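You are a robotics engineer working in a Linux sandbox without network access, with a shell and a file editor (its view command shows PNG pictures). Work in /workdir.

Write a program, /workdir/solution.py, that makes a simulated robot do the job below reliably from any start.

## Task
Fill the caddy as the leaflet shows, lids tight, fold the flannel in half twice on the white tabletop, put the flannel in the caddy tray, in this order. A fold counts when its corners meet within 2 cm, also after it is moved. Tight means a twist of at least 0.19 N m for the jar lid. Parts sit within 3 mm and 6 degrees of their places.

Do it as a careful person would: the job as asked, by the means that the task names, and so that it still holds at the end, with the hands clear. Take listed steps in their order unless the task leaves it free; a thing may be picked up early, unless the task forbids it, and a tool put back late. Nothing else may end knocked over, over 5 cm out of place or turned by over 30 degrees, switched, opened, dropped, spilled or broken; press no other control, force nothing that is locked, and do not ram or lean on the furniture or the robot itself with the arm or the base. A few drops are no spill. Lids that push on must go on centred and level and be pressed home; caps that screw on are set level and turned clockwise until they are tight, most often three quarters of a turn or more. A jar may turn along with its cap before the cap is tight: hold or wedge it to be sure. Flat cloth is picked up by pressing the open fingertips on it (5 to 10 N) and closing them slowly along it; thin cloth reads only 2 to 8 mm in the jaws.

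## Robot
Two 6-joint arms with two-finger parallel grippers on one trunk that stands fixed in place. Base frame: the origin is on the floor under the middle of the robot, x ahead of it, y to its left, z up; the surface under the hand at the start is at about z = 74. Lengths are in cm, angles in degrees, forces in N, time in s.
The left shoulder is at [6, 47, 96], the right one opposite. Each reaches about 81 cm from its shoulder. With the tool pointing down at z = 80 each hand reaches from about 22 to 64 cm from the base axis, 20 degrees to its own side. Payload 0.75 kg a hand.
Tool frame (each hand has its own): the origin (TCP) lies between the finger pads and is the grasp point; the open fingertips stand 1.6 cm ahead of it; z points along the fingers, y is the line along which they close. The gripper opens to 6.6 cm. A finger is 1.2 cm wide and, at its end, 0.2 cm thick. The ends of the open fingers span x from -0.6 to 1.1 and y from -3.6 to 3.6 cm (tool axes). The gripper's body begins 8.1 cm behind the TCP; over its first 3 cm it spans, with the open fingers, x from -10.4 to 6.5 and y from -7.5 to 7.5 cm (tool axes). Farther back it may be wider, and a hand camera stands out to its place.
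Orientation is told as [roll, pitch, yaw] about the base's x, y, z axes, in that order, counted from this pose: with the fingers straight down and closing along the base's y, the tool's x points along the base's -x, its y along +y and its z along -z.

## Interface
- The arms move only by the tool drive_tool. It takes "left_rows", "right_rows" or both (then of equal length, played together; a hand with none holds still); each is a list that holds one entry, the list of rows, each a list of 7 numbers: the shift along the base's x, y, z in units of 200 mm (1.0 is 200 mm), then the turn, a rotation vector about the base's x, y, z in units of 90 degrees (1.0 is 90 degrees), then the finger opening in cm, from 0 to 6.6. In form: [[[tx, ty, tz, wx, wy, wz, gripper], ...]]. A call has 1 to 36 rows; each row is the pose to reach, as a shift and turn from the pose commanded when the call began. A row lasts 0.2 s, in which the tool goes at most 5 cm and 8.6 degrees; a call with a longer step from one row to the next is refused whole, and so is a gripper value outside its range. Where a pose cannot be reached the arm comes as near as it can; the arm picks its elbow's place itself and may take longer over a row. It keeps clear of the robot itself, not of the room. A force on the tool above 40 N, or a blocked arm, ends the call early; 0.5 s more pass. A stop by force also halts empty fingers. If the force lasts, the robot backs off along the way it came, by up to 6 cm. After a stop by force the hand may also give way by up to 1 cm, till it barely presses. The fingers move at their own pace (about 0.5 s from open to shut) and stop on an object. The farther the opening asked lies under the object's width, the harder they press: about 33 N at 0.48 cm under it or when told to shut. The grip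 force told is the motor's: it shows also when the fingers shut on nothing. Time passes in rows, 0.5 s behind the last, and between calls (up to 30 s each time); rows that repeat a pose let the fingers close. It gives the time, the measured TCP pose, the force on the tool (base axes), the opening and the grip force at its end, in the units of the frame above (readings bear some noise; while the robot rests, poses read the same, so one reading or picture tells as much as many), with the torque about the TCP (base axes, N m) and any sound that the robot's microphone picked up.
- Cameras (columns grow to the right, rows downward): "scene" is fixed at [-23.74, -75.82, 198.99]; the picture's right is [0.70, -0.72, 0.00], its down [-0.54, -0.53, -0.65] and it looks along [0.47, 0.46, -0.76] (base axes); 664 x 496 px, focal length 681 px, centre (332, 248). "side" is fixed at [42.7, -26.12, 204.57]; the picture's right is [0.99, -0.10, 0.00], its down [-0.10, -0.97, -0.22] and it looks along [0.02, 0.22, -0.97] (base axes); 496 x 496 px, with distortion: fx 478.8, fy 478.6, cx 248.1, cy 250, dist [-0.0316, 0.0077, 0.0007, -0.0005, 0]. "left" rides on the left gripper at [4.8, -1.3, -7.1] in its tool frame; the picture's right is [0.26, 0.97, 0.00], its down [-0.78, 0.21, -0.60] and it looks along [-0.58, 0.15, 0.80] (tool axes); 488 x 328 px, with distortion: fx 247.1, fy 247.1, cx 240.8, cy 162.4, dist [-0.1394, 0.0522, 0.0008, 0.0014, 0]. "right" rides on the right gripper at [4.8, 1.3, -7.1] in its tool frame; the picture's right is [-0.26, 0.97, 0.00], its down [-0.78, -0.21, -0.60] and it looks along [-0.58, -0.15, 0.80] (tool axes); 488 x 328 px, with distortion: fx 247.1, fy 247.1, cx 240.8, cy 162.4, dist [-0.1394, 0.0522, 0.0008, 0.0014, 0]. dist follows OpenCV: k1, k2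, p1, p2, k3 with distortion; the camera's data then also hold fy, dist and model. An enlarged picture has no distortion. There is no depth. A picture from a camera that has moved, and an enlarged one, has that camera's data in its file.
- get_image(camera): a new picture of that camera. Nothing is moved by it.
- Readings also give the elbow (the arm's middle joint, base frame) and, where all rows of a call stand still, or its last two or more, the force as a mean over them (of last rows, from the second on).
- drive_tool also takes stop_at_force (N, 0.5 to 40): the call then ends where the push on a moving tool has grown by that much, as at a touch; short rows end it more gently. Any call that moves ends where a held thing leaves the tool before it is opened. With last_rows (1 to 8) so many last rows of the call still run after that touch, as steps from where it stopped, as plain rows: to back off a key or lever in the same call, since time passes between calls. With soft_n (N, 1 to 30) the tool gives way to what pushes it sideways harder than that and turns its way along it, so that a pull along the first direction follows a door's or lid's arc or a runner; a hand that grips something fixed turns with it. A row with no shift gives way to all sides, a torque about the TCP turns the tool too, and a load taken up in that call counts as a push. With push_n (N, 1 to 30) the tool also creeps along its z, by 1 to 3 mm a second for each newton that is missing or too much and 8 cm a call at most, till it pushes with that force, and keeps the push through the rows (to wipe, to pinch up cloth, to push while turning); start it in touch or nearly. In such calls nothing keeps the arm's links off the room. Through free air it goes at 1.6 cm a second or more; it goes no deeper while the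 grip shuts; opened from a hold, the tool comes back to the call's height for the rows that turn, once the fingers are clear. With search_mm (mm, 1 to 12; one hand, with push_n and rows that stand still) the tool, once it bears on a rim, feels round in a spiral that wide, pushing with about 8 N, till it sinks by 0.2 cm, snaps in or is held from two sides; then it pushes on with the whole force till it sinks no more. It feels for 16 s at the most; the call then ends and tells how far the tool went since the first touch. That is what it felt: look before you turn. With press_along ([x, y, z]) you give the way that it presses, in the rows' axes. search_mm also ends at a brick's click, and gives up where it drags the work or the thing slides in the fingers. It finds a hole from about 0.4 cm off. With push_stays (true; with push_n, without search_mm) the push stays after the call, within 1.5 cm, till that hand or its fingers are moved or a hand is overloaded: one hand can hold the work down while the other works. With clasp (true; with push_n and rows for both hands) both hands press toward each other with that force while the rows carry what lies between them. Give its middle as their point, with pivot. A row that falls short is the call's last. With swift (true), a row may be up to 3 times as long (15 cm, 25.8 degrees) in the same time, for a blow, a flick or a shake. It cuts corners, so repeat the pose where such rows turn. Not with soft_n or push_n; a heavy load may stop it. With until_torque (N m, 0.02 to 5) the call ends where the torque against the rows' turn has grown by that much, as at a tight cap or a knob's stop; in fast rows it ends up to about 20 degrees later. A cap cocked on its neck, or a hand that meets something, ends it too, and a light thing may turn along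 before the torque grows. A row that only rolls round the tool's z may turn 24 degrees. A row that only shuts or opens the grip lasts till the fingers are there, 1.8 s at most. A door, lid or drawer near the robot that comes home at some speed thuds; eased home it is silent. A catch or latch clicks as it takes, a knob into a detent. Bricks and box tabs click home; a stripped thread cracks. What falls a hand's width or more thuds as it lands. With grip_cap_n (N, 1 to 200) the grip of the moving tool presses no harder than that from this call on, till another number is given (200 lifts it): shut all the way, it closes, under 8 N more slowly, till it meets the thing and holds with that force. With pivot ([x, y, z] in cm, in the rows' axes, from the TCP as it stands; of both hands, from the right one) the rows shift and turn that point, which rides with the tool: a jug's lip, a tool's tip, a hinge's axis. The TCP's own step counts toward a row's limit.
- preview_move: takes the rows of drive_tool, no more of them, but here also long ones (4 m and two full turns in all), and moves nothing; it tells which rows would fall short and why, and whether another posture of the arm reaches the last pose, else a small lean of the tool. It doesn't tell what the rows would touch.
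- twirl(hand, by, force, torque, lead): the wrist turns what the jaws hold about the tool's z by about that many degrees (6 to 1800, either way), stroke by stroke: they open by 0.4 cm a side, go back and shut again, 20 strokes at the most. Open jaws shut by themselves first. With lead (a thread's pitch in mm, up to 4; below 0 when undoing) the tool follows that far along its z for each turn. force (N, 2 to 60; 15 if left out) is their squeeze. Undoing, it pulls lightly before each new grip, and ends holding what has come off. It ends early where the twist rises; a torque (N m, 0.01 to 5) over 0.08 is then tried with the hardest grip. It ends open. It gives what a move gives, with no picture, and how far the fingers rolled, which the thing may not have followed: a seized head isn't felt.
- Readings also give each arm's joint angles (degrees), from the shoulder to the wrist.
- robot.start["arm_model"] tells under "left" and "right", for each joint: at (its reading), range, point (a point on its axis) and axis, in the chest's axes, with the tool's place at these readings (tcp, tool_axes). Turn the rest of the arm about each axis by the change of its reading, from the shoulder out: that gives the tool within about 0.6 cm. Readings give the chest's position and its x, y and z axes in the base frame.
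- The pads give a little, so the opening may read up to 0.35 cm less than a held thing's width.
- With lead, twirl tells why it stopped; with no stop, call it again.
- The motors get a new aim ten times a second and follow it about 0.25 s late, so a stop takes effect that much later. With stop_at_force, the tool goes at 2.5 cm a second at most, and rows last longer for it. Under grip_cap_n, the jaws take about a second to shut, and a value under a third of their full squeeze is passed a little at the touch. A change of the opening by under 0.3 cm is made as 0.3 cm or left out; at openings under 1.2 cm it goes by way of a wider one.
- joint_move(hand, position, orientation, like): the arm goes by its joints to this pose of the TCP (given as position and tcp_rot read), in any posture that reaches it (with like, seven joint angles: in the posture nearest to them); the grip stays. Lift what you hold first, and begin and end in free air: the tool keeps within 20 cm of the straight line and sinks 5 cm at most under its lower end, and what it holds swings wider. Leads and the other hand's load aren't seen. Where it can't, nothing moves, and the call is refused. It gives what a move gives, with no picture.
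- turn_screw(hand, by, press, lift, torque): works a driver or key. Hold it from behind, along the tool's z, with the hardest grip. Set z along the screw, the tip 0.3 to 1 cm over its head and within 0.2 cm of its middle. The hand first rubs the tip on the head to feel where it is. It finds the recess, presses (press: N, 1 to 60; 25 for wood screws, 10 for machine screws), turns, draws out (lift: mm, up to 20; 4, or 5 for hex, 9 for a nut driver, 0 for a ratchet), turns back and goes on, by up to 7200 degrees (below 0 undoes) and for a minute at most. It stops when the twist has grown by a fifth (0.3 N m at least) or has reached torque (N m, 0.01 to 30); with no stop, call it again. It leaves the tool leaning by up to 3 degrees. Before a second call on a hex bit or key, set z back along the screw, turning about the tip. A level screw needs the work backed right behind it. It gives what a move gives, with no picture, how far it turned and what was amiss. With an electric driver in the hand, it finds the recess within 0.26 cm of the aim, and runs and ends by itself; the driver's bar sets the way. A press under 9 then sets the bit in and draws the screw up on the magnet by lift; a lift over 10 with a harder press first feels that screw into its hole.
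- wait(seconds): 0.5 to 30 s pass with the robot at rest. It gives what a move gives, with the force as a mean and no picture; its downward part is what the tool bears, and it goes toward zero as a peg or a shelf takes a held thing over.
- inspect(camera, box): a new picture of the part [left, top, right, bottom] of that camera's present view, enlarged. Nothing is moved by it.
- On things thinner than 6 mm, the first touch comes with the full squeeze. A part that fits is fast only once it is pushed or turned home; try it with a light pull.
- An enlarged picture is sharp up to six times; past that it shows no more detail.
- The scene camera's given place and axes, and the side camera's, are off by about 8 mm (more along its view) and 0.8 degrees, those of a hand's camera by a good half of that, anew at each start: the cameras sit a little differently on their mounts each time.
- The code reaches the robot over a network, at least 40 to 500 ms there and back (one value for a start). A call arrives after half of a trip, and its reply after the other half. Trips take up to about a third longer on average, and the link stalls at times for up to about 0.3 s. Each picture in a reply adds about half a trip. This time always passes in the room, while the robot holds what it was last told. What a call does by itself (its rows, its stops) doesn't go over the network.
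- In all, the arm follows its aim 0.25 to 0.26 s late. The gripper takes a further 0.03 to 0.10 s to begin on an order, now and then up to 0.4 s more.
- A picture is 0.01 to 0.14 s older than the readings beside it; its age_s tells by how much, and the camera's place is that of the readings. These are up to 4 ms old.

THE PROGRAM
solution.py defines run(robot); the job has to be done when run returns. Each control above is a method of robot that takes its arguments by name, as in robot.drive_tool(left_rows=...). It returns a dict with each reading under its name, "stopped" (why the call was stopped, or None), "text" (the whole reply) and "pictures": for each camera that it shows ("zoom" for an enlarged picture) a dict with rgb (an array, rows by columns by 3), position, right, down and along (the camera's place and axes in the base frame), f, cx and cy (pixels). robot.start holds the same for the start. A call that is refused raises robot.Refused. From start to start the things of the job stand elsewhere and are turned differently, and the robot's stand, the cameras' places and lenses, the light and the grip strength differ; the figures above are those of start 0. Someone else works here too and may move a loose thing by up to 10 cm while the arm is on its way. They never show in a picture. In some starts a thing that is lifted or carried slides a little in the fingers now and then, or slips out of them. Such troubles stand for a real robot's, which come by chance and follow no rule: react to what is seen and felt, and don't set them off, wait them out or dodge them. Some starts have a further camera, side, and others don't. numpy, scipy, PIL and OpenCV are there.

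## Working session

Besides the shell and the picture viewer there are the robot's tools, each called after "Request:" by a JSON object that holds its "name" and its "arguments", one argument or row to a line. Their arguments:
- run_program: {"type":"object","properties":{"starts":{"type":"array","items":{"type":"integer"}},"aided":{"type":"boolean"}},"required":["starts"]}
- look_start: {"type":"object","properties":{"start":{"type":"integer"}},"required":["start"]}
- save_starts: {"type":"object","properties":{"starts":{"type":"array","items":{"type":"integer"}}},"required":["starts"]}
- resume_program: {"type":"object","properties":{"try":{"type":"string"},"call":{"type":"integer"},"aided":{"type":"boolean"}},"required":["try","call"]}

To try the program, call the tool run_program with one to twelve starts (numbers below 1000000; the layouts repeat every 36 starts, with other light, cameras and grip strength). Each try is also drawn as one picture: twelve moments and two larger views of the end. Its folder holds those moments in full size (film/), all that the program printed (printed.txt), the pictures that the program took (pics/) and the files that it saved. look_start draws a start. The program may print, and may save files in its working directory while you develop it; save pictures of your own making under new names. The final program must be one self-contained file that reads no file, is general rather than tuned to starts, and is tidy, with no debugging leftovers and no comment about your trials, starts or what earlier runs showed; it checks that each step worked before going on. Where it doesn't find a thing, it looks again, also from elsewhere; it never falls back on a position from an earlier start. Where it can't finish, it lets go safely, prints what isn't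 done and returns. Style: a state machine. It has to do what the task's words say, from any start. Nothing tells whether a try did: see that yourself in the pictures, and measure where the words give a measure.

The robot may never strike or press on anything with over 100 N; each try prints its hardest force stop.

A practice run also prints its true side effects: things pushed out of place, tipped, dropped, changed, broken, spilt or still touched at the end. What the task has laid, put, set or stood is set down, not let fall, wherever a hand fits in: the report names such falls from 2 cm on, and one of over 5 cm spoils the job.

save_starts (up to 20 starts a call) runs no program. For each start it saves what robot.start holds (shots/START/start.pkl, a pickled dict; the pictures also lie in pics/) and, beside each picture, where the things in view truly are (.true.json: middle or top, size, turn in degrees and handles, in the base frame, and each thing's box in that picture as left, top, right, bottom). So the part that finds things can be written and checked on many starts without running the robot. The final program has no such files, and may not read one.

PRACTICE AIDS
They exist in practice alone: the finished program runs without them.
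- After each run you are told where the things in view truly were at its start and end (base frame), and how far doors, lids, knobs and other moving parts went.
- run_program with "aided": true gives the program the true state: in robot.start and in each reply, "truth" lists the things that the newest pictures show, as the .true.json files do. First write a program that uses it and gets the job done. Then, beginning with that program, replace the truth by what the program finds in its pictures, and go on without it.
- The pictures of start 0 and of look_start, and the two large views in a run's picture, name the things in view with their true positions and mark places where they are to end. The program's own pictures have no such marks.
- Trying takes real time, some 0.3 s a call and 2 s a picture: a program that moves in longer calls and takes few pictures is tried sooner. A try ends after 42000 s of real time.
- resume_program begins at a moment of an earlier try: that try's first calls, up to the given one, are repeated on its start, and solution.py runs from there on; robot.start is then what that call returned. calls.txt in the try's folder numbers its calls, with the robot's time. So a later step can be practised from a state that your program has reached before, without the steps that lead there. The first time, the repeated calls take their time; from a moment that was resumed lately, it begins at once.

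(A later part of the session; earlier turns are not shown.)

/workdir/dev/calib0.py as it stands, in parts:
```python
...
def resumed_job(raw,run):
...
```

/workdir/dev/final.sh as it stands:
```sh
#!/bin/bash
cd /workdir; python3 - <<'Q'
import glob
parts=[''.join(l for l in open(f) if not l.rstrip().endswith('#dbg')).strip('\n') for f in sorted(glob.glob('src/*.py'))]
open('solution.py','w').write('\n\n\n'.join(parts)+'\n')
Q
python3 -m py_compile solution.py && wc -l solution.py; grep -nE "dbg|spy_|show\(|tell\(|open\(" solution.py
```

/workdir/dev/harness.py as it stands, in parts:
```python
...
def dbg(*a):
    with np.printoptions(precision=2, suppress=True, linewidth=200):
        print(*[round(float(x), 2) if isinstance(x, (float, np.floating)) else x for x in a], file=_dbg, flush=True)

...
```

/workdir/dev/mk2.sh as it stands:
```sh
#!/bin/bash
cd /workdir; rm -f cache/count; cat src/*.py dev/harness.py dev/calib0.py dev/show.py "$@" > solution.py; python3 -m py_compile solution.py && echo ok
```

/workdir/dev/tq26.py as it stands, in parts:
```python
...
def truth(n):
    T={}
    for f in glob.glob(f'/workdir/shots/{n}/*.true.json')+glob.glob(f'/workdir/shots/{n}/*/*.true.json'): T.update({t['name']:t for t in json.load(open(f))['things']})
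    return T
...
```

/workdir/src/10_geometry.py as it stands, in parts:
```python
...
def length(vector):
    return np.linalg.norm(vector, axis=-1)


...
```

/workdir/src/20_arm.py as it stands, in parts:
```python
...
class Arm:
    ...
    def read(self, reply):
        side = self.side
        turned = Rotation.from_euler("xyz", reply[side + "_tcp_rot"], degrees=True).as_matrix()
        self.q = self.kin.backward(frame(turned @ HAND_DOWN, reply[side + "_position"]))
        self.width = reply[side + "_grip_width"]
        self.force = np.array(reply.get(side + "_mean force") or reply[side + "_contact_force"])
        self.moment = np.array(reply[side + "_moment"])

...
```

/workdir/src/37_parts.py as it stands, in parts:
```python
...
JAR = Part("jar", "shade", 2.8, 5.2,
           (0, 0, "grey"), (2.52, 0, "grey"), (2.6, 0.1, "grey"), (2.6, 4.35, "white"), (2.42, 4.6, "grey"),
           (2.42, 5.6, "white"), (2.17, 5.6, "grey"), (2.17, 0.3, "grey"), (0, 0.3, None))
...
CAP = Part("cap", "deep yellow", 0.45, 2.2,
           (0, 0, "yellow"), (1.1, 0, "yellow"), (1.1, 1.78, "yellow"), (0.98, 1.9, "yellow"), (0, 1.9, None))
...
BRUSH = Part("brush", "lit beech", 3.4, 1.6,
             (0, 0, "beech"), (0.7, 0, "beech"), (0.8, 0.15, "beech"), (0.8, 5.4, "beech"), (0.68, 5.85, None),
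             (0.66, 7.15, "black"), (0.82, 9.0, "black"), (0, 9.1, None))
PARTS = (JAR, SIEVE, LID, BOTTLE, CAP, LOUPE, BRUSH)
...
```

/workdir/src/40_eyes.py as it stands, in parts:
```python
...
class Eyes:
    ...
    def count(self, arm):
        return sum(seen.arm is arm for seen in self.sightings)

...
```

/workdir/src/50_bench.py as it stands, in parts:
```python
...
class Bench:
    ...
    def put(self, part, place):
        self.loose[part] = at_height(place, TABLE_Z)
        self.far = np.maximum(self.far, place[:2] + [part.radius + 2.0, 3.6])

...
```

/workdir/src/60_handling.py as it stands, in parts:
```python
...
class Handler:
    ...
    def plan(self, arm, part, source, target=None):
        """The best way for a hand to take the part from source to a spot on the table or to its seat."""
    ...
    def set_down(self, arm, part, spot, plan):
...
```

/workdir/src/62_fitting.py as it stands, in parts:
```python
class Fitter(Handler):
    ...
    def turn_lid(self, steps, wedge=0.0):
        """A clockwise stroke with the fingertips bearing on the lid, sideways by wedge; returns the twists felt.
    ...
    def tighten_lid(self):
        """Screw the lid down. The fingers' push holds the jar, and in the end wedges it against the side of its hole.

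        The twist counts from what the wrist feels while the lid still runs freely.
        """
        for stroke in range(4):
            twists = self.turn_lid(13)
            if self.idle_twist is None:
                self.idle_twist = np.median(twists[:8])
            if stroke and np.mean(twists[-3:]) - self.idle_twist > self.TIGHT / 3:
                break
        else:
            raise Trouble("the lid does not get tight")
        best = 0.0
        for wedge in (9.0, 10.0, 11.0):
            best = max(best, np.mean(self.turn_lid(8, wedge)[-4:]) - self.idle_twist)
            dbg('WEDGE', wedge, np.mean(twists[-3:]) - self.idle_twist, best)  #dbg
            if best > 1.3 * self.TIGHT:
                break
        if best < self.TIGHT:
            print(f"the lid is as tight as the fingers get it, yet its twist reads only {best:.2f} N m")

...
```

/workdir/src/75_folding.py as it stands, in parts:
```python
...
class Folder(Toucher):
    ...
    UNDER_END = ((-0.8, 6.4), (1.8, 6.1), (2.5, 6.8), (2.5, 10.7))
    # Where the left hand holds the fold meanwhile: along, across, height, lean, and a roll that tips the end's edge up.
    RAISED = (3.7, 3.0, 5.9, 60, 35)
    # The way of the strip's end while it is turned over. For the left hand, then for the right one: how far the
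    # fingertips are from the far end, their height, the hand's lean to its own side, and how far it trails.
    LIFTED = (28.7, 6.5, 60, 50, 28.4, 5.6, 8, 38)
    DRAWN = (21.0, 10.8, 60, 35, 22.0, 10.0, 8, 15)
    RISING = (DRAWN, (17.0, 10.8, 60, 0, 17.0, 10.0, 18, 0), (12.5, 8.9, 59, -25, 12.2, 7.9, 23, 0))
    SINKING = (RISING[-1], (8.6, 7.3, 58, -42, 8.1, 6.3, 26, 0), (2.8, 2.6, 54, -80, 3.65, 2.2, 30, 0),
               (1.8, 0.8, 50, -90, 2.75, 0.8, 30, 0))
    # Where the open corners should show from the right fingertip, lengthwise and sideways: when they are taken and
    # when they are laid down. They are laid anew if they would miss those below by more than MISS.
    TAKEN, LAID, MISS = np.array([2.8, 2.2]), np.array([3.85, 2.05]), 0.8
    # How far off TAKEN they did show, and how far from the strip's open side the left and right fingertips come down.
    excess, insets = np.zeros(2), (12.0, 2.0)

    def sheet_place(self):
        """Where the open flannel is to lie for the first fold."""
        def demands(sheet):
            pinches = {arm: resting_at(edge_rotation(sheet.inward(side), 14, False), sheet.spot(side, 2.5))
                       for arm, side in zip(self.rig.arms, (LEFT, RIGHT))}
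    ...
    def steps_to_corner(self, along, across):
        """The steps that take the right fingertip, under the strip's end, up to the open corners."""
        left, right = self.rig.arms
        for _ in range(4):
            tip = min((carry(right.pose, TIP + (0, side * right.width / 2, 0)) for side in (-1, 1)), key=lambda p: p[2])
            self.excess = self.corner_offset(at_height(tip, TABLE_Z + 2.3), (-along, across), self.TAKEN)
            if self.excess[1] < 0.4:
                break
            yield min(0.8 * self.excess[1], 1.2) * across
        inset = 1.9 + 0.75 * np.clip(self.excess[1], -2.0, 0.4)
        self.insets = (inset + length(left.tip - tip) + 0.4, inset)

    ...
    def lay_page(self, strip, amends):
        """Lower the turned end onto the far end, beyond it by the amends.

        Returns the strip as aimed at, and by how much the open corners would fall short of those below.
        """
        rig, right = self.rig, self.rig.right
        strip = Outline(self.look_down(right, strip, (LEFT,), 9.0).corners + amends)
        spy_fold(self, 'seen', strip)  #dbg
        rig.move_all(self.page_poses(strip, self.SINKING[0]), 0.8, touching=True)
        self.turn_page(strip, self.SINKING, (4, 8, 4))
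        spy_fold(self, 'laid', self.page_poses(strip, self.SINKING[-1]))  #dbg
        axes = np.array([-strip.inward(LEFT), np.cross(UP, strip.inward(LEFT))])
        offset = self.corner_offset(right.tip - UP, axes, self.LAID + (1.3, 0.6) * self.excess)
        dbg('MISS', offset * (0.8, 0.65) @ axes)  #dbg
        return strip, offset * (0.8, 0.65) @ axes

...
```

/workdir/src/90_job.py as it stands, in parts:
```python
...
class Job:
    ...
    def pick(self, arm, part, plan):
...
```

```bash
cd /workdir && python3 - <<'Q'
def sub(f,a,b):
    s=open(f).read(); assert s.count(a)==1,(f,a,s.count(a)); open(f,'w').write(s.replace(a,b))
f='src/62_fitting.py'
sub(f,'''            best = max(best, np.mean(self.turn_lid(8, wedge)[-4:]) - self.idle_twist)
''','''            best = max(best, np.convolve(self.turn_lid(9, wedge), (0.5, 0.5)).max() - self.idle_twist)
''')
sub(f,"best > 1.3 * self.TIGHT","best > 1.6 * self.TIGHT")
Q
cat > dev/exp98.py <<'Q'
def main(raw):
    robot,job=resumed_job(raw,'172_start10046'); rig=job.rig; L,R=rig.arms; F=job.folder
    for p,xy in zip(PARTS,[(29.2,21.6),(51.7,45.2),(54.3,36.7),(38.8,37.7),(44.9,23),(31.7,42.3),(40.4,31.8)]): job.bench.put(p,np.array([*xy,74.]))
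    job.bench.cloth_under=lambda p: np.array([45.9,6.4,74]) if p is JAR else None
    for part,spot in ((JAR,(42,55)),(CAP,(30,53)),(BRUSH,(52,55))):
        spot=np.array([*spot,74.]); plan=job.fitter.plan(L,part,job.bench.loose[part],spot); job.pick(L,part,plan); job.fitter.set_down(L,part,spot,plan)
    state=job.view_flannel
    while state!=job.fold_twice:
        state=state(); C=np.array(robot.truth['flannel']['own_corners']); dbg('>',C[:,:2].ravel(),length(C[:2]-C[2:]))
Q
dev/mk2.sh dev/rs.py dev/exp98.py
```

```text
ok
```

Request:
{"name": "resume_program", "arguments": {
  "try": "172_start10046",
  "call": 52,
  "aided": true
}}

```text
start 10046: the program ran to its end; ended at 359 s after 131 calls; force stops 0; side effects: none; picture: runs/193_start10046/film.png
truly, at the start (base frame, cm): caddy middle [49.0, -27.3, 75.5], turned -7.0 degrees; soaking jar middle [29.2, 21.6, 76.8], turned -34.0 degrees; ring sieve middle [51.7, 45.2, 76.3], turned 97.0 degrees; silver wash bottle middle [38.8, 37.7, 78.5], turned 160.0 degrees; eye loupe middle [31.7, 42.3, 76.2], turned -136.0 degrees; ring brush middle [40.4, 31.8, 78.5], turned -93.0 degrees; jar lid middle [54.3, 36.7, 74.7], turned -100.0 degrees; bottle cap middle [44.9, 23.0, 75.0], turned 52.0 degrees; flannel middle [45.9, 6.4, 74.2], its own corners [[29.5, 19.3, 74.4], [32.6, -9.2, 74.2], [62.1, -6.4, 74.1], [59.3, 22.1, 74.1]], 97% lying open; white tabletop top [56.2, 7.5, 74.0], turned -90.0 degrees; caddy tray top [49.6, -22.8, 74.8], turned -7.0 degrees
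truly, at the end (base frame, cm): caddy middle [49.0, -27.3, 75.5], turned -7.0 degrees; soaking jar middle [42.6, 54.6, 76.8], turned 4.0 degrees; ring sieve middle [51.7, 45.2, 76.3], turned 97.0 degrees; silver wash bottle middle [38.8, 37.7, 78.5], turned 160.0 degrees; eye loupe middle [31.7, 42.3, 76.2], turned -136.0 degrees; ring brush middle [52.6, 54.4, 78.6], turned -150.0 degrees; jar lid middle [54.3, 36.7, 74.7], turned -100.0 degrees; bottle cap middle [30.5, 52.9, 75.0], turned 67.0 degrees; flannel middle [34.7, 5.3, 74.2], its own corners [[41.7, 20.1, 74.5], [41.5, -9.5, 74.1], [41.7, -9.8, 74.3], [42.2, 20.0, 74.7]], 51% lying open; white tabletop top [56.2, 7.5, 74.0], turned -90.0 degrees; caddy tray top [49.6, -22.8, 74.8], turned -7.0 degrees
```

```bash
cd /workdir && grep -vE "^(pick|gripped|hold|set_down)" runs/193_*/debug.txt | cut -c1-170
```

```text
STRIP [ 5.1 -5.9 -4.6] [23.6  30.61 85.02] [[28.0, 18.0, 74.1], [28.8, -5.1, 74.3], [58.5, -4.9, 74.1], [54.3, 24.7, 74.1]]
SEEN 67 0 [43.3  8.7  6. ] [24.8 30.  30.6 25.3] [0.8 0.9 1.  1. ] true 
> [27.9 18.1 28.8 -5.1 58.5 -4.9 54.3 24.7] [38.28 39.22]
DRAG [44.64  7.32 49.96] [44.64  7.32 49.96] [(0, 0, 1.0), (-90, 20, 0.65)]
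> [26.6 21.  29.6 -6.3 59.4 -5.4 55.2 24.3] [42.1 39.9]
SEEN 82 0 [43.6  8.3  5.2] [26.6 29.7 30.4 26.6] [0.8 0.8 0.9 1. ] true 
> [26.6 21.  29.6 -6.3 59.4 -5.4 55.2 24.3] [42.1 39.9]
DRAG [ 42.74   9.22 -39.11] [ 42.74   9.22 -39.11] [(0, 0, 1.0), (0, 0, 1.0)]
> [26.7 21.7 28.8 -7.7 58.6 -5.4 55.6 24.4] [41.86 41.82]
SEEN 97 0 [42.7  8.3  6.3] [28.7 29.7 30.1 28.9] [1.  0.8 0.9 0.9] true 
> [26.7 21.7 28.8 -7.7 58.6 -5.4 55.6 24.4] [41.86 41.82]
DRAG [42.74  8.26  6.3 ] [40.4  5.   0. ] [(0, 0, 1.0), (0, 0, 1.0)]
> [25.9 20.9 25.2 -8.8 55.  -9.5 55.2 20.4] [42.08 41.87]
SEEN 112 0 [40.6  5.7  0.2] [29.5 29.3 30.1 29.3] [1.  0.9 0.8 0.9] true 
> [25.9 20.9 25.2 -8.8 55.  -9.5 55.2 20.4] [42.08 41.87]
DOWN left [0.38 0.   0.44 0.25] [0.18 0.04 0.2  0.15]
DOWN right [0.44 0.44 0.44 0.  ] [0.24 0.23 0.64 0.23]
PINCH1 0.23 0.23
> [41.7 20.1 41.5 -9.5 41.7 -9.8 42.2 20. ] [29.9  29.51]
SEEN 131 1 [34.8  5.4  0.1] [30.  14.9 29.7 14.7] [1.  0.4 0.9 0.9] true gaps [0.4 0.5]
> [41.7 20.1 41.5 -9.5 41.7 -9.8 42.2 20. ] [29.9  29.51]
```

```bash
cd /workdir && python3 - <<'Q'
def sub(f,a,b):
    s=open(f).read(); assert s.count(a)==1,(f,a,s.count(a)); open(f,'w').write(s.replace(a,b))
f='src/75_folding.py'
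sub(f,"(2.8, 2.6, 54, -80, 3.65, 2.2, 30, 0),\n               (1.8, 0.8, 50, -90, 2.75, 0.8, 30, 0))","(3.05, 2.6, 54, -80, 3.95, 2.2, 30, 0),\n               (2.05, 0.8, 50, -90, 3.05, 0.8, 30, 0))")
sub(f,"np.array([3.85, 2.05]), 0.8","np.array([4.1, 1.85]), 0.8")
sub(f,"inset = 1.9 + 0.75","inset = 1.75 + 0.75")
sub(f,"return strip, offset * (0.8, 0.65) @ axes","return strip, offset * (1.0, 0.55) @ axes")
sub(f,"dbg('MISS', offset * (0.8, 0.65)","dbg('MISS', offset * (1.0, 0.55)")
Q
dev/final.sh; awk 'length>120' solution.py; mkdir -p keep; cp solution.py keep/final_194.py
```

```text
2655 solution.py
```

Request:
{"name": "run_program", "arguments": {
  "starts": [10093,10094,10095,10096,10097,10098,10099,10100,10101,10102,10103,10104]
}}

```text
start 10093: the program ran to its end; ended at 1047 s after 585 calls; force stops 0; side effects: none; picture: runs/194_start10093/film.png
truly, at the start (base frame, cm): caddy middle [45.5, -25.8, 75.5], turned 95.0 degrees; soaking jar middle [28.3, 6.7, 76.8], turned 172.0 degrees; ring sieve middle [31.4, 43.4, 76.3], turned -8.0 degrees; silver wash bottle middle [33.2, 36.8, 78.5], turned 70.0 degrees; eye loupe middle [44.3, 30.1, 76.2], turned -42.0 degrees; ring brush middle [30.8, 31.2, 78.5], turned -62.0 degrees; jar lid middle [32.1, 51.1, 74.7], turned -140.0 degrees; bottle cap middle [47.9, 37.6, 75.0], turned -164.0 degrees; flannel middle [50.6, 4.7, 74.2], its own corners [[34.6, 17.9, 74.1], [37.1, -10.8, 74.3], [65.8, -8.6, 75.6], [64.3, 20.2, 74.1]], 96% lying open; white tabletop top [56.2, 7.5, 74.0], turned -90.0 degrees; caddy tray top [40.9, -26.1, 74.8], turned 95.0 degrees
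truly, at the end (base frame, cm): caddy middle [45.4, -25.8, 75.5], turned 94.0 degrees; soaking jar middle [55.8, -31.3, 77.6], turned -55.0 degrees; ring sieve middle [55.8, -31.4, 77.5], turned 43.0 degrees; silver wash bottle middle [57.3, -24.0, 79.3], turned -15.0 degrees; eye loupe middle [56.9, -17.5, 77.0], turned 135.0 degrees; ring brush middle [52.1, -21.2, 79.3], turned -152.0 degrees; jar lid middle [55.8, -31.3, 80.0], turned 146.0 degrees; bottle cap middle [57.3, -24.0, 83.4], turned 162.0 degrees; flannel middle [41.3, -26.4, 75.2], its own corners [[34.4, -33.2, 74.9], [34.3, -33.4, 75.6], [34.5, -33.6, 75.3], [34.7, -33.9, 74.9]], 26% lying open; white tabletop top [56.2, 7.5, 74.0], turned -90.0 degrees; caddy tray top [40.8, -26.1, 74.8], turned 94.0 degrees
done

start 10094: the program ran to its end; ended at 1094 s after 634 calls; force stops 0; side effects: none; picture: runs/194_start10094/film.png
truly, at the start (base frame, cm): caddy middle [39.5, -23.8, 75.5], turned 174.0 degrees; soaking jar middle [23.0, 31.6, 76.8], turned 161.0 degrees; ring sieve middle [39.6, 33.9, 76.3], turned -44.0 degrees; silver wash bottle middle [34.7, 41.0, 78.5], turned -141.0 degrees; eye loupe middle [46.8, 48.8, 76.2], turned -111.0 degrees; ring brush middle [41.1, 44.5, 78.5], turned -77.0 degrees; jar lid middle [26.5, 46.4, 74.7], turned 137.0 degrees; bottle cap middle [22.4, 11.1, 75.0], turned -45.0 degrees; flannel middle [41.9, 11.6, 74.2], its own corners [[25.8, 24.5, 74.1], [28.5, -3.8, 74.3], [58.0, -1.4, 74.1], [55.5, 27.1, 74.1]], 97% lying open; white tabletop top [51.2, 12.5, 74.0], turned -90.0 degrees; caddy tray top [39.0, -28.4, 74.8], turned 174.0 degrees; leaflet middle [71.5, 4.2, 87.3], turned -88.0 degrees
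truly, at the end (base frame, cm): caddy middle [39.5, -23.8, 75.5], turned 174.0 degrees; soaking jar middle [46.8, -14.6, 77.6], turned 42.0 degrees; ring sieve middle [46.8, -14.7, 77.5], turned -139.0 degrees; silver wash bottle middle [39.9, -11.8, 79.3], turned 143.0 degrees; eye loupe middle [33.4, -11.1, 77.0], turned -123.0 degrees; ring brush middle [36.2, -16.4, 79.3], turned -149.0 degrees; jar lid middle [46.8, -14.6, 80.0], turned 13.0 degrees; bottle cap middle [39.9, -11.8, 83.4], turned 25.0 degrees; flannel middle [39.2, -28.0, 75.2], its own corners [[44.5, -36.2, 74.9], [45.0, -36.1, 75.6], [45.0, -35.8, 75.2], [45.1, -35.9, 74.9]], 26% lying open; white tabletop top [51.2, 12.5, 74.0], turned -90.0 degrees; caddy tray top [39.0, -28.4, 74.8], turned 174.0 degrees
done

start 10095: the program ran to its end; ended at 1032 s after 569 calls; force stops 0; side effects: none; picture: runs/194_start10095/film.png
truly, at the start (base frame, cm): caddy middle [40.8, -27.4, 75.5], turned 94.0 degrees; soaking jar middle [53.3, 26.9, 76.8], turned -82.0 degrees; ring sieve middle [28.7, 30.4, 76.3], turned -65.0 degrees; silver wash bottle middle [30.9, -2.3, 78.5], turned 114.0 degrees; eye loupe middle [49.2, 48.7, 76.2], turned 84.0 degrees; ring brush middle [50.5, 43.9, 78.5], turned -67.0 degrees; jar lid middle [35.7, 48.7, 74.7], turned 28.0 degrees; bottle cap middle [43.0, 26.5, 75.0], turned 8.0 degrees; flannel middle [48.2, 4.5, 74.2], its own corners [[31.9, 17.2, 74.1], [34.9, -11.2, 74.3], [64.5, -8.3, 74.1], [61.6, 20.2, 74.1]], 96% lying open; white tabletop top [56.2, 7.5, 74.0], turned -90.0 degrees; caddy tray top [36.3, -27.7, 74.8], turned 94.0 degrees; leaflet middle [76.6, -5.4, 87.3], turned -90.0 degrees
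truly, at the end (base frame, cm): caddy middle [40.8, -27.4, 75.5], turned 94.0 degrees; soaking jar middle [51.2, -33.0, 77.6], turned -121.0 degrees; ring sieve middle [51.2, -33.2, 77.5], turned -150.0 degrees; silver wash bottle middle [52.7, -25.8, 79.3], turned 93.0 degrees; eye loupe middle [52.3, -19.1, 77.0], turned -51.0 degrees; ring brush middle [47.6, -22.9, 79.3], turned 164.0 degrees; jar lid middle [51.2, -33.0, 80.0], turned 64.0 degrees; bottle cap middle [52.7, -25.8, 83.4], turned -25.0 degrees; flannel middle [36.7, -27.7, 75.2], its own corners [[29.7, -34.8, 74.9], [30.1, -34.8, 75.6], [30.4, -34.9, 75.3], [29.6, -35.2, 75.1]], 26% lying open; white tabletop top [56.2, 7.5, 74.0], turned -90.0 degrees; caddy tray top [36.3, -27.7, 74.8], turned 94.0 degrees
done

start 10096: the program ran to its end; ended at 1046 s after 621 calls; force stops 0; side effects: none; picture: runs/194_start10096/film.png
truly, at the start (base frame, cm): caddy middle [51.3, -32.4, 75.5], turned -94.0 degrees; soaking jar middle [38.0, 27.4, 76.8], turned -116.0 degrees; ring sieve middle [43.7, 44.2, 76.3], turned -139.0 degrees; silver wash bottle middle [29.2, 22.9, 78.5], turned -161.0 degrees; eye loupe middle [49.2, 34.4, 76.2], turned -169.0 degrees; ring brush middle [33.6, 37.5, 78.5], turned -94.0 degrees; jar lid middle [28.6, 29.8, 74.7], turned 79.0 degrees; bottle cap middle [33.9, 53.4, 75.0], turned 145.0 degrees; flannel middle [48.2, 4.5, 74.2], its own corners [[31.9, 17.2, 74.1], [34.9, -11.2, 74.3], [64.5, -8.3, 74.1], [61.6, 20.2, 74.1]], 96% lying open; white tabletop top [56.2, 7.5, 74.0], turned -90.0 degrees; caddy tray top [55.9, -32.8, 74.8], turned -94.0 degrees
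truly, at the end (base frame, cm): caddy middle [51.3, -32.4, 75.5], turned -94.0 degrees; soaking jar middle [41.8, -25.3, 77.6], turned 50.0 degrees; ring sieve middle [41.8, -25.4, 77.5], turned 2.0 degrees; silver wash bottle middle [39.4, -32.3, 79.3], turned 151.0 degrees; eye loupe middle [38.9, -38.9, 77.0], turned 114.0 degrees; ring brush middle [44.1, -35.9, 79.3], turned -88.0 degrees; jar lid middle [41.8, -25.3, 80.0], turned 137.0 degrees; bottle cap middle [39.4, -32.3, 83.4], turned 69.0 degrees; flannel middle [56.1, -33.0, 75.2], its own corners [[48.3, -38.8, 74.9], [48.3, -39.0, 75.6], [48.6, -39.3, 75.3], [48.2, -39.3, 75.0]], 26% lying open; white tabletop top [56.2, 7.5, 74.0], turned -90.0 degrees; caddy tray top [55.9, -32.8, 74.8], turned -94.0 degrees; leaflet middle [78.1, -8.0, 87.3], turned -90.0 degrees
hand_over: the loupe is not where it was
done

start 10097: the program ran to its end; ended at 1103 s after 594 calls; force stops 0; side effects: none; picture: runs/194_start10097/film.png
truly, at the start (base frame, cm): caddy middle [46.0, -31.0, 75.5], turned -77.0 degrees; soaking jar middle [61.1, 40.4, 76.8], turned 134.0 degrees; ring sieve middle [56.3, 22.7, 76.3], turned 109.0 degrees; silver wash bottle middle [36.4, 49.0, 78.5], turned 91.0 degrees; eye loupe middle [43.2, 35.5, 76.2], turned -102.0 degrees; ring brush middle [37.1, 38.1, 78.5], turned -125.0 degrees; jar lid middle [30.2, 21.7, 74.7], turned 19.0 degrees; bottle cap middle [31.8, 35.5, 75.0], turned -167.0 degrees; flannel middle [50.7, 4.0, 74.2], its own corners [[34.2, 16.3, 74.1], [37.8, -12.0, 74.3], [67.4, -8.5, 74.4], [63.7, 20.0, 74.1]], 97% lying open; white tabletop top [56.2, 7.5, 74.0], turned -90.0 degrees; caddy tray top [50.4, -30.0, 74.8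], turned -77.0 degrees
truly, at the end (base frame, cm): caddy middle [46.0, -31.0, 75.5], turned -77.0 degrees; soaking jar middle [34.7, -27.1, 77.6], turned 52.0 degrees; silver wash bottle middle [34.5, -34.4, 79.3], turned 9.0 degrees; eye loupe middle [35.9, -40.9, 77.0], turned -160.0 degrees; ring brush middle [40.0, -36.5, 79.3], turned -104.0 degrees; jar lid middle [34.7, -27.1, 80.0], turned 118.0 degrees; bottle cap middle [34.5, -34.4, 83.4], turned 33.0 degrees; flannel middle [50.6, -29.4, 75.3], its own corners [[44.4, -36.9, 74.9], [44.9, -37.7, 75.6], [45.3, -38.1, 75.2], [44.5, -37.1, 75.1]], 26% lying open; white tabletop top [56.2, 7.5, 74.0], turned -90.0 degrees; caddy tray top [50.4, -30.0, 74.8], turned -77.0 degrees
done

start 10098: the program ran to its end; ended at 1020 s after 591 calls; force stops 0; side effects: none; picture: runs/194_start10098/film.png
truly, at the start (base frame, cm): caddy middle [44.5, -30.5, 75.5], turned -67.0 degrees; soaking jar middle [37.9, 36.3, 76.8], turned -117.0 degrees; ring sieve middle [50.6, 37.3, 76.3], turned 74.0 degrees; silver wash bottle middle [57.1, 29.5, 78.5], turned 10.0 degrees; eye loupe middle [28.6, 10.4, 76.2], turned 101.0 degrees; ring brush middle [38.5, 45.5, 78.5], turned -67.0 degrees; jar lid middle [28.3, 46.5, 74.7], turned -106.0 degrees; bottle cap middle [35.1, 51.2, 75.0], turned -34.0 degrees; flannel middle [50.1, 4.4, 74.2], its own corners [[33.8, 17.2, 74.1], [36.9, -11.3, 74.3], [66.0, -8.5, 75.0], [63.4, 20.1, 74.1]], 97% lying open; white tabletop top [56.2, 7.5, 74.0], turned -90.0 degrees; caddy tray top [48.8, -28.8, 74.8], turned -67.0 degrees
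truly, at the end (base frame, cm): caddy middle [44.5, -30.5, 75.5], turned -67.0 degrees; soaking jar middle [32.8, -28.5, 77.6], turned -146.0 degrees; ring sieve middle [32.9, -28.5, 77.5], turned -8.0 degrees; silver wash bottle middle [33.8, -35.9, 79.3], turned -5.0 degrees; eye loupe middle [36.3, -42.0, 77.0], turned 103.0 degrees; ring brush middle [39.6, -36.9, 79.3], turned -36.0 degrees; jar lid middle [32.8, -28.5, 80.0], turned -12.0 degrees; bottle cap middle [33.8, -35.9, 83.4], turned -139.0 degrees; flannel middle [48.3, -28.8, 75.3], its own corners [[45.0, -37.6, 74.9], [44.2, -37.9, 75.6], [44.7, -38.2, 75.2], [44.8, -37.9, 75.1]], 27% lying open; white tabletop top [56.2, 7.5, 74.0], turned -90.0 degrees; caddy tray top [48.7, -28.8, 74.8], turned -67.0 degrees
done

start 10099: the program ran to its end; ended at 1146 s after 623 calls; force stops 0; side effects: none; picture: runs/194_start10099/film.png
truly, at the start (base frame, cm): caddy middle [42.9, -26.8, 75.5], turned 72.0 degrees; soaking jar middle [46.1, 28.6, 76.8], turned 1.0 degrees; ring sieve middle [42.8, 37.4, 76.3], turned -128.0 degrees; silver wash bottle middle [37.6, 22.7, 78.5], turned 158.0 degrees; eye loupe middle [47.1, 54.6, 76.2], turned -9.0 degrees; ring brush middle [49.8, 47.4, 78.5], turned -78.0 degrees; jar lid middle [33.1, 42.3, 74.7], turned -77.0 degrees; bottle cap middle [27.5, 23.8, 75.0], turned 15.0 degrees; flannel middle [47.4, 6.7, 74.2], its own corners [[30.4, 18.4, 74.1], [35.1, -9.8, 74.3], [64.4, -5.1, 74.1], [59.8, 23.2, 74.1]], 97% lying open; white tabletop top [56.2, 7.5, 74.0], turned -90.0 degrees; caddy tray top [38.5, -25.3, 74.8], turned 72.0 degrees
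truly, at the end (base frame, cm): caddy middle [42.9, -26.8, 75.5], turned 72.0 degrees; soaking jar middle [50.3, -35.9, 77.6], turned 160.0 degrees; silver wash bottle middle [54.5, -29.7, 79.3], turned 111.0 degrees; eye loupe middle [56.6, -23.4, 77.0], turned -144.0 degrees; ring brush middle [50.8, -25.1, 79.3], turned 128.0 degrees; jar lid middle [50.3, -35.9, 80.0], turned -80.0 degrees; bottle cap middle [54.5, -29.7, 83.4], turned -33.0 degrees; flannel middle [38.7, -24.8, 75.3], its own corners [[29.5, -27.8, 74.9], [29.0, -27.1, 75.8], [29.4, -28.3, 75.1], [29.4, -28.0, 75.1]], 27% lying open; white tabletop top [56.2, 7.5, 74.0], turned -90.0 degrees; caddy tray top [38.5, -25.3, 74.8], turned 72.0 degrees
hand_over: the cap is not where it was
done

start 10100: the program ran to its end; ended at 937 s after 532 calls; force stops 0; side effects: none; picture: runs/194_start10100/film.png
truly, at the start (base frame, cm): caddy middle [38.1, -32.7, 75.5], turned -70.0 degrees; soaking jar middle [22.0, -1.2, 76.8], turned 49.0 degrees; ring sieve middle [48.7, 48.6, 76.3], turned -50.0 degrees; silver wash bottle middle [37.4, 53.2, 78.5], turned 144.0 degrees; eye loupe middle [44.5, 36.2, 76.2], turned -50.0 degrees; ring brush middle [32.3, 47.6, 78.5], turned -55.0 degrees; jar lid middle [24.7, 30.0, 74.7], turned 173.0 degrees; bottle cap middle [21.8, 7.6, 75.0], turned -155.0 degrees; flannel middle [44.4, 8.5, 74.2], its own corners [[28.7, 22.0, 74.1], [30.4, -6.6, 74.3], [60.1, -5.1, 74.1], [58.5, 23.6, 74.1]], 97% lying open; white tabletop top [51.2, 7.5, 74.0], turned -90.0 degrees; caddy tray top [42.5, -31.1, 74.8], turned -70.0 degrees; leaflet middle [72.2, -1.7, 87.3], turned -88.0 degrees
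truly, at the end (base frame, cm): caddy middle [38.1, -32.7, 75.5], turned -70.0 degrees; soaking jar middle [26.5, -30.0, 77.6], turned -137.0 degrees; ring sieve middle [26.5, -30.1, 77.5], turned -18.0 degrees; silver wash bottle middle [27.1, -37.5, 79.3], turned 56.0 degrees; eye loupe middle [29.4, -43.7, 77.0], turned -100.0 degrees; ring brush middle [32.9, -38.8, 79.3], turned -173.0 degrees; jar lid middle [26.5, -30.0, 80.0], turned 93.0 degrees; bottle cap middle [27.1, -37.5, 83.4], turned 65.0 degrees; flannel middle [42.6, -30.0, 75.3], its own corners [[37.7, -38.2, 74.9], [37.9, -38.7, 75.7], [38.7, -39.3, 75.3], [37.7, -38.4, 75.0]], 26% lying open; white tabletop top [51.2, 7.5, 74.0], turned -90.0 degrees; caddy tray top [42.5, -31.1, 74.8], turned -70.0 degrees
done

start 10101: the program ran to its end; ended at 271 s after 146 calls; force stops 6, the hardest at 40 N; side effects: none; picture: runs/194_start10101/film.png
truly, at the start (base frame, cm): caddy middle [39.7, -29.6, 75.5], turned 15.0 degrees; soaking jar middle [31.7, 21.8, 76.8], turned 30.0 degrees; ring sieve middle [27.0, 7.2, 76.3], turned -28.0 degrees; silver wash bottle middle [39.2, 30.1, 78.5], turned 151.0 degrees; eye loupe middle [56.8, 28.0, 76.2], turned 35.0 degrees; ring brush middle [43.5, 36.0, 78.5], turned -54.0 degrees; jar lid middle [35.2, 38.6, 74.7], turned 11.0 degrees; bottle cap middle [48.3, 28.7, 75.0], turned 127.0 degrees; flannel middle [48.2, 4.5, 74.2], its own corners [[31.9, 17.2, 74.1], [34.9, -11.2, 74.3], [64.5, -8.3, 74.1], [61.6, 20.2, 74.1]], 96% lying open; white tabletop top [56.2, 7.5, 74.0], turned -90.0 degrees; caddy tray top [38.6, -25.2, 74.8], turned 15.0 degrees
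truly, at the end (base frame, cm): caddy middle [39.7, -29.6, 75.5], turned 15.0 degrees; soaking jar middle [36.0, -40.9, 77.6], turned -47.0 degrees; ring sieve middle [30.1, 15.5, 75.4], turned -19.0 degrees; silver wash bottle middle [39.2, 30.1, 78.5], turned 151.0 degrees; eye loupe middle [56.8, 28.0, 76.2], turned 35.0 degrees; ring brush middle [43.5, 36.0, 78.5], turned -54.0 degrees; jar lid middle [35.2, 38.6, 74.7], turned 11.0 degrees; bottle cap middle [48.3, 28.7, 75.0], turned 127.0 degrees; flannel middle [48.2, 4.5, 74.2], its own corners [[31.9, 17.2, 74.1], [34.9, -11.2, 74.3], [64.5, -8.3, 74.1], [61.6, 20.2, 74.1]], 96% lying open; white tabletop top [56.2, 7.5, 74.0], turned -90.0 degrees; caddy tray top [38.6, -25.2, 74.8], turned 15.0 degrees
seat: the sieve has swung in the fingers
recover: stopped in row 3 (right hand): the force on the tool passed its limit at 40 N (the readings are from after the stop); the commanded pose is now the measured one
recover: stopped in row 9 (right hand): the force on the tool passed its limit at 40 N (the readings are from after the stop); the commanded pose is now the measured one
recover: stopped in row 14 (right hand): the force on the tool passed its limit at 40 N (the readings are from after the stop); the commanded pose is now the measured one
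recover: stopped in row 9 (right hand): the force on the tool passed its limit at 40 N (the readings are from after the stop); the commanded pose is now the measured one
recover: stopped in row 10 (right hand): the force on the tool passed its limit at 40 N (the readings are from after the stop); the commanded pose is now the measured one
while letting go: stopped in row 9 (right hand): the force on the tool passed its limit at 40 N (the readings are from after the stop); the commanded pose is now the measured one
while letting go: a hand is out of reach
not done: seat the sieve, seat the lid, seat the bottle, seat the cap, seat the loupe, seat the brush, fold the flannel once, fold it again, put it in the tray

start 10102: the program ran to its end; ended at 1100 s after 593 calls; force stops 0; side effects: none; picture: runs/194_start10102/film.png
truly, at the start (base frame, cm): caddy middle [39.9, -27.0, 75.5], turned 110.0 degrees; soaking jar middle [36.4, 55.4, 76.8], turned 158.0 degrees; ring sieve middle [34.0, 30.5, 76.3], turned -14.0 degrees; silver wash bottle middle [23.8, 21.4, 78.5], turned -2.0 degrees; eye loupe middle [53.1, 37.9, 76.2], turned -2.0 degrees; ring brush middle [38.7, 38.2, 78.5], turned -99.0 degrees; jar lid middle [34.2, 44.4, 74.7], turned -96.0 degrees; bottle cap middle [33.0, 37.0, 75.0], turned -108.0 degrees; flannel middle [45.4, 9.7, 74.2], its own corners [[28.8, 22.0, 74.1], [32.6, -6.3, 74.3], [62.0, -2.7, 74.1], [58.3, 25.8, 74.1]], 97% lying open; white tabletop top [51.2, 12.5, 74.0], turned -90.0 degrees; caddy tray top [35.6, -28.5, 74.8], turned 110.0 degrees
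truly, at the end (base frame, cm): caddy middle [39.9, -27.0, 75.5], turned 110.0 degrees; soaking jar middle [51.4, -29.6, 77.6], turned -19.0 degrees; ring sieve middle [51.4, -29.6, 77.5], turned 102.0 degrees; silver wash bottle middle [51.0, -22.2, 79.3], turned -50.0 degrees; eye loupe middle [48.8, -15.9, 77.0], turned -147.0 degrees; ring brush middle [45.1, -20.9, 79.3], turned 165.0 degrees; jar lid middle [51.4, -29.6, 80.0], turned -132.0 degrees; bottle cap middle [51.0, -22.2, 83.4], turned 80.0 degrees; flannel middle [36.7, -28.4, 75.3], its own corners [[31.7, -36.2, 74.9], [31.1, -36.8, 75.6], [31.6, -37.1, 75.2], [31.5, -36.6, 75.1]], 26% lying open; white tabletop top [51.2, 12.5, 74.0], turned -90.0 degrees; caddy tray top [35.6, -28.5, 74.8], turned 110.0 degrees
the lid is as tight as the fingers get it, yet its twist reads only 0.15 N m
done

start 10103: the program ran to its end; ended at 1145 s after 605 calls; force stops 0; side effects: none; picture: runs/194_start10103/film.png
truly, at the start (base frame, cm): caddy middle [40.3, -25.1, 75.5], turned -88.0 degrees; soaking jar middle [28.9, 2.8, 76.8], turned 64.0 degrees; ring sieve middle [38.7, 31.3, 76.3], turned 133.0 degrees; silver wash bottle middle [55.7, 54.4, 78.5], turned 117.0 degrees; eye loupe middle [42.4, 47.9, 76.2], turned 176.0 degrees; ring brush middle [27.4, 40.9, 78.5], turned -87.0 degrees; jar lid middle [33.7, 47.4, 74.7], turned 44.0 degrees; bottle cap middle [39.1, 40.4, 75.0], turned -102.0 degrees; flannel middle [48.2, 4.5, 74.2], its own corners [[31.9, 17.2, 74.1], [34.9, -11.2, 74.3], [64.5, -8.3, 74.1], [61.6, 20.2, 74.1]], 96% lying open; white tabletop top [56.2, 7.5, 74.0], turned -90.0 degrees; caddy tray top [44.9, -25.0, 74.8], turned -88.0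 degrees
truly, at the end (base frame, cm): caddy middle [40.3, -25.1, 75.5], turned -88.0 degrees; soaking jar middle [30.0, -19.1, 77.6], turned -170.0 degrees; ring sieve middle [30.0, -19.1, 77.5], turned -148.0 degrees; silver wash bottle middle [28.4, -26.3, 79.3], turned 20.0 degrees; eye loupe middle [28.4, -32.9, 77.0], turned 90.0 degrees; ring brush middle [33.4, -29.4, 79.3], turned -85.0 degrees; jar lid middle [30.0, -19.1, 80.0], turned -41.0 degrees; bottle cap middle [28.4, -26.3, 83.4], turned -150.0 degrees; flannel middle [45.6, -25.1, 75.2], its own corners [[38.6, -31.4, 74.9], [38.1, -32.0, 75.6], [38.4, -32.4, 75.2], [38.6, -31.8, 75.1]], 26% lying open; white tabletop top [56.2, 7.5, 74.0], turned -90.0 degrees; caddy tray top [44.9, -25.0, 74.8], turned -88.0 degrees
hand_over: the sieve is not where it was
done

start 10104: the program ran to its end; ended at 1106 s after 600 calls; force stops 0; side effects: none; picture: runs/194_start10104/film.png
truly, at the start (base frame, cm): caddy middle [41.0, -18.3, 75.5], turned -94.0 degrees; soaking jar middle [53.4, 39.1, 76.8], turned 55.0 degrees; ring sieve middle [40.0, 40.4, 76.3], turned -135.0 degrees; silver wash bottle middle [34.7, 30.1, 78.5], turned 76.0 degrees; eye loupe middle [27.0, 28.4, 76.2], turned -163.0 degrees; ring brush middle [44.6, 45.9, 78.5], turned -76.0 degrees; jar lid middle [24.5, 47.9, 74.7], turned -68.0 degrees; bottle cap middle [24.0, 10.5, 75.0], turned 90.0 degrees; flannel middle [43.2, 9.5, 74.2], its own corners [[26.9, 22.2, 74.1], [29.9, -6.2, 74.3], [59.5, -3.3, 74.1], [56.6, 25.2, 74.1]], 96% lying open; white tabletop top [51.2, 12.5, 74.0], turned -90.0 degrees; caddy tray top [45.6, -18.6, 74.8], turned -94.0 degrees; leaflet middle [72.6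, -6.8, 87.3], turned -92.0 degrees
truly, at the end (base frame, cm): caddy middle [40.9, -18.3, 75.5], turned -94.0 degrees; soaking jar middle [31.4, -11.1, 77.6], turned -120.0 degrees; ring sieve middle [31.3, -11.1, 77.5], turned -23.0 degrees; silver wash bottle middle [28.9, -18.2, 79.3], turned 25.0 degrees; eye loupe middle [28.4, -24.7, 77.0], turned 151.0 degrees; ring brush middle [33.6, -21.7, 79.3], turned -91.0 degrees; jar lid middle [31.4, -11.1, 80.0], turned -54.0 degrees; bottle cap middle [28.9, -18.2, 83.4], turned 0.0 degrees; flannel middle [45.8, -18.4, 75.2], its own corners [[38.3, -24.0, 74.9], [37.3, -24.3, 75.5], [37.5, -24.7, 75.2], [38.2, -24.3, 75.1]], 27% lying open; white tabletop top [51.2, 12.5, 74.0], turned -90.0 degrees; caddy tray top [45.5, -18.6, 74.8], turned -94.0 degrees; leaflet middle [72.6, -6.8, 87.3], turned -92.0 degrees
done
```

```bash
cd /workdir && ls runs | tail -15 && cat runs/194_start10101/printed.txt && wc -l runs/194_start10101/calls.txt && cat runs/194_start10102/printed.txt && wc -l src/*
```

```text
191_start10084
192_start10084
193_start10046
194_start10093
194_start10094
194_start10095
194_start10096
194_start10097
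194_start10098
194_start10099
194_start10100
194_start10101
194_start10102
194_start10103
194_start10104
seat: the sieve has swung in the fingers
recover: stopped in row 3 (right hand): the force on the tool passed its limit at 40 N (the readings are from after the stop); the commanded pose is now the measured one
recover: stopped in row 9 (right hand): the force on the tool passed its limit at 40 N (the readings are from after the stop); the commanded pose is now the measured one
recover: stopped in row 14 (right hand): the force on the tool passed its limit at 40 N (the readings are from after the stop); the commanded pose is now the measured one
recover: stopped in row 9 (right hand): the force on the tool passed its limit at 40 N (the readings are from after the stop); the commanded pose is now the measured one
recover: stopped in row 10 (right hand): the force on the tool passed its limit at 40 N (the readings are from after the stop); the commanded pose is now the measured one
while letting go: stopped in row 9 (right hand): the force on the tool passed its limit at 40 N (the readings are from after the stop); the commanded pose is now the measured one
while letting go: a hand is out of reach
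not done: seat the sieve, seat the lid, seat the bottle, seat the cap, seat the loupe, seat the brush, fold the flannel once, fold it again, put it in the tray
146 runs/194_start10101/calls.txt
the lid is as tight as the fingers get it, yet its twist reads only 0.15 N m
done
    17 src/00_head.py
    92 src/10_geometry.py
    48 src/15_kinematics.py
   252 src/20_arm.py
   227 src/30_view.py
   114 src/35_caddy.py
   130 src/37_parts.py
   142 src/40_eyes.py
   134 src/50_bench.py
   117 src/55_scout.py
   216 src/60_handling.py
   183 src/62_fitting.py
   107 src/70_outline.py
   294 src/72_touch.py
   266 src/75_folding.py
   144 src/77_stowing.py
   195 src/90_job.py
  2678 total
```

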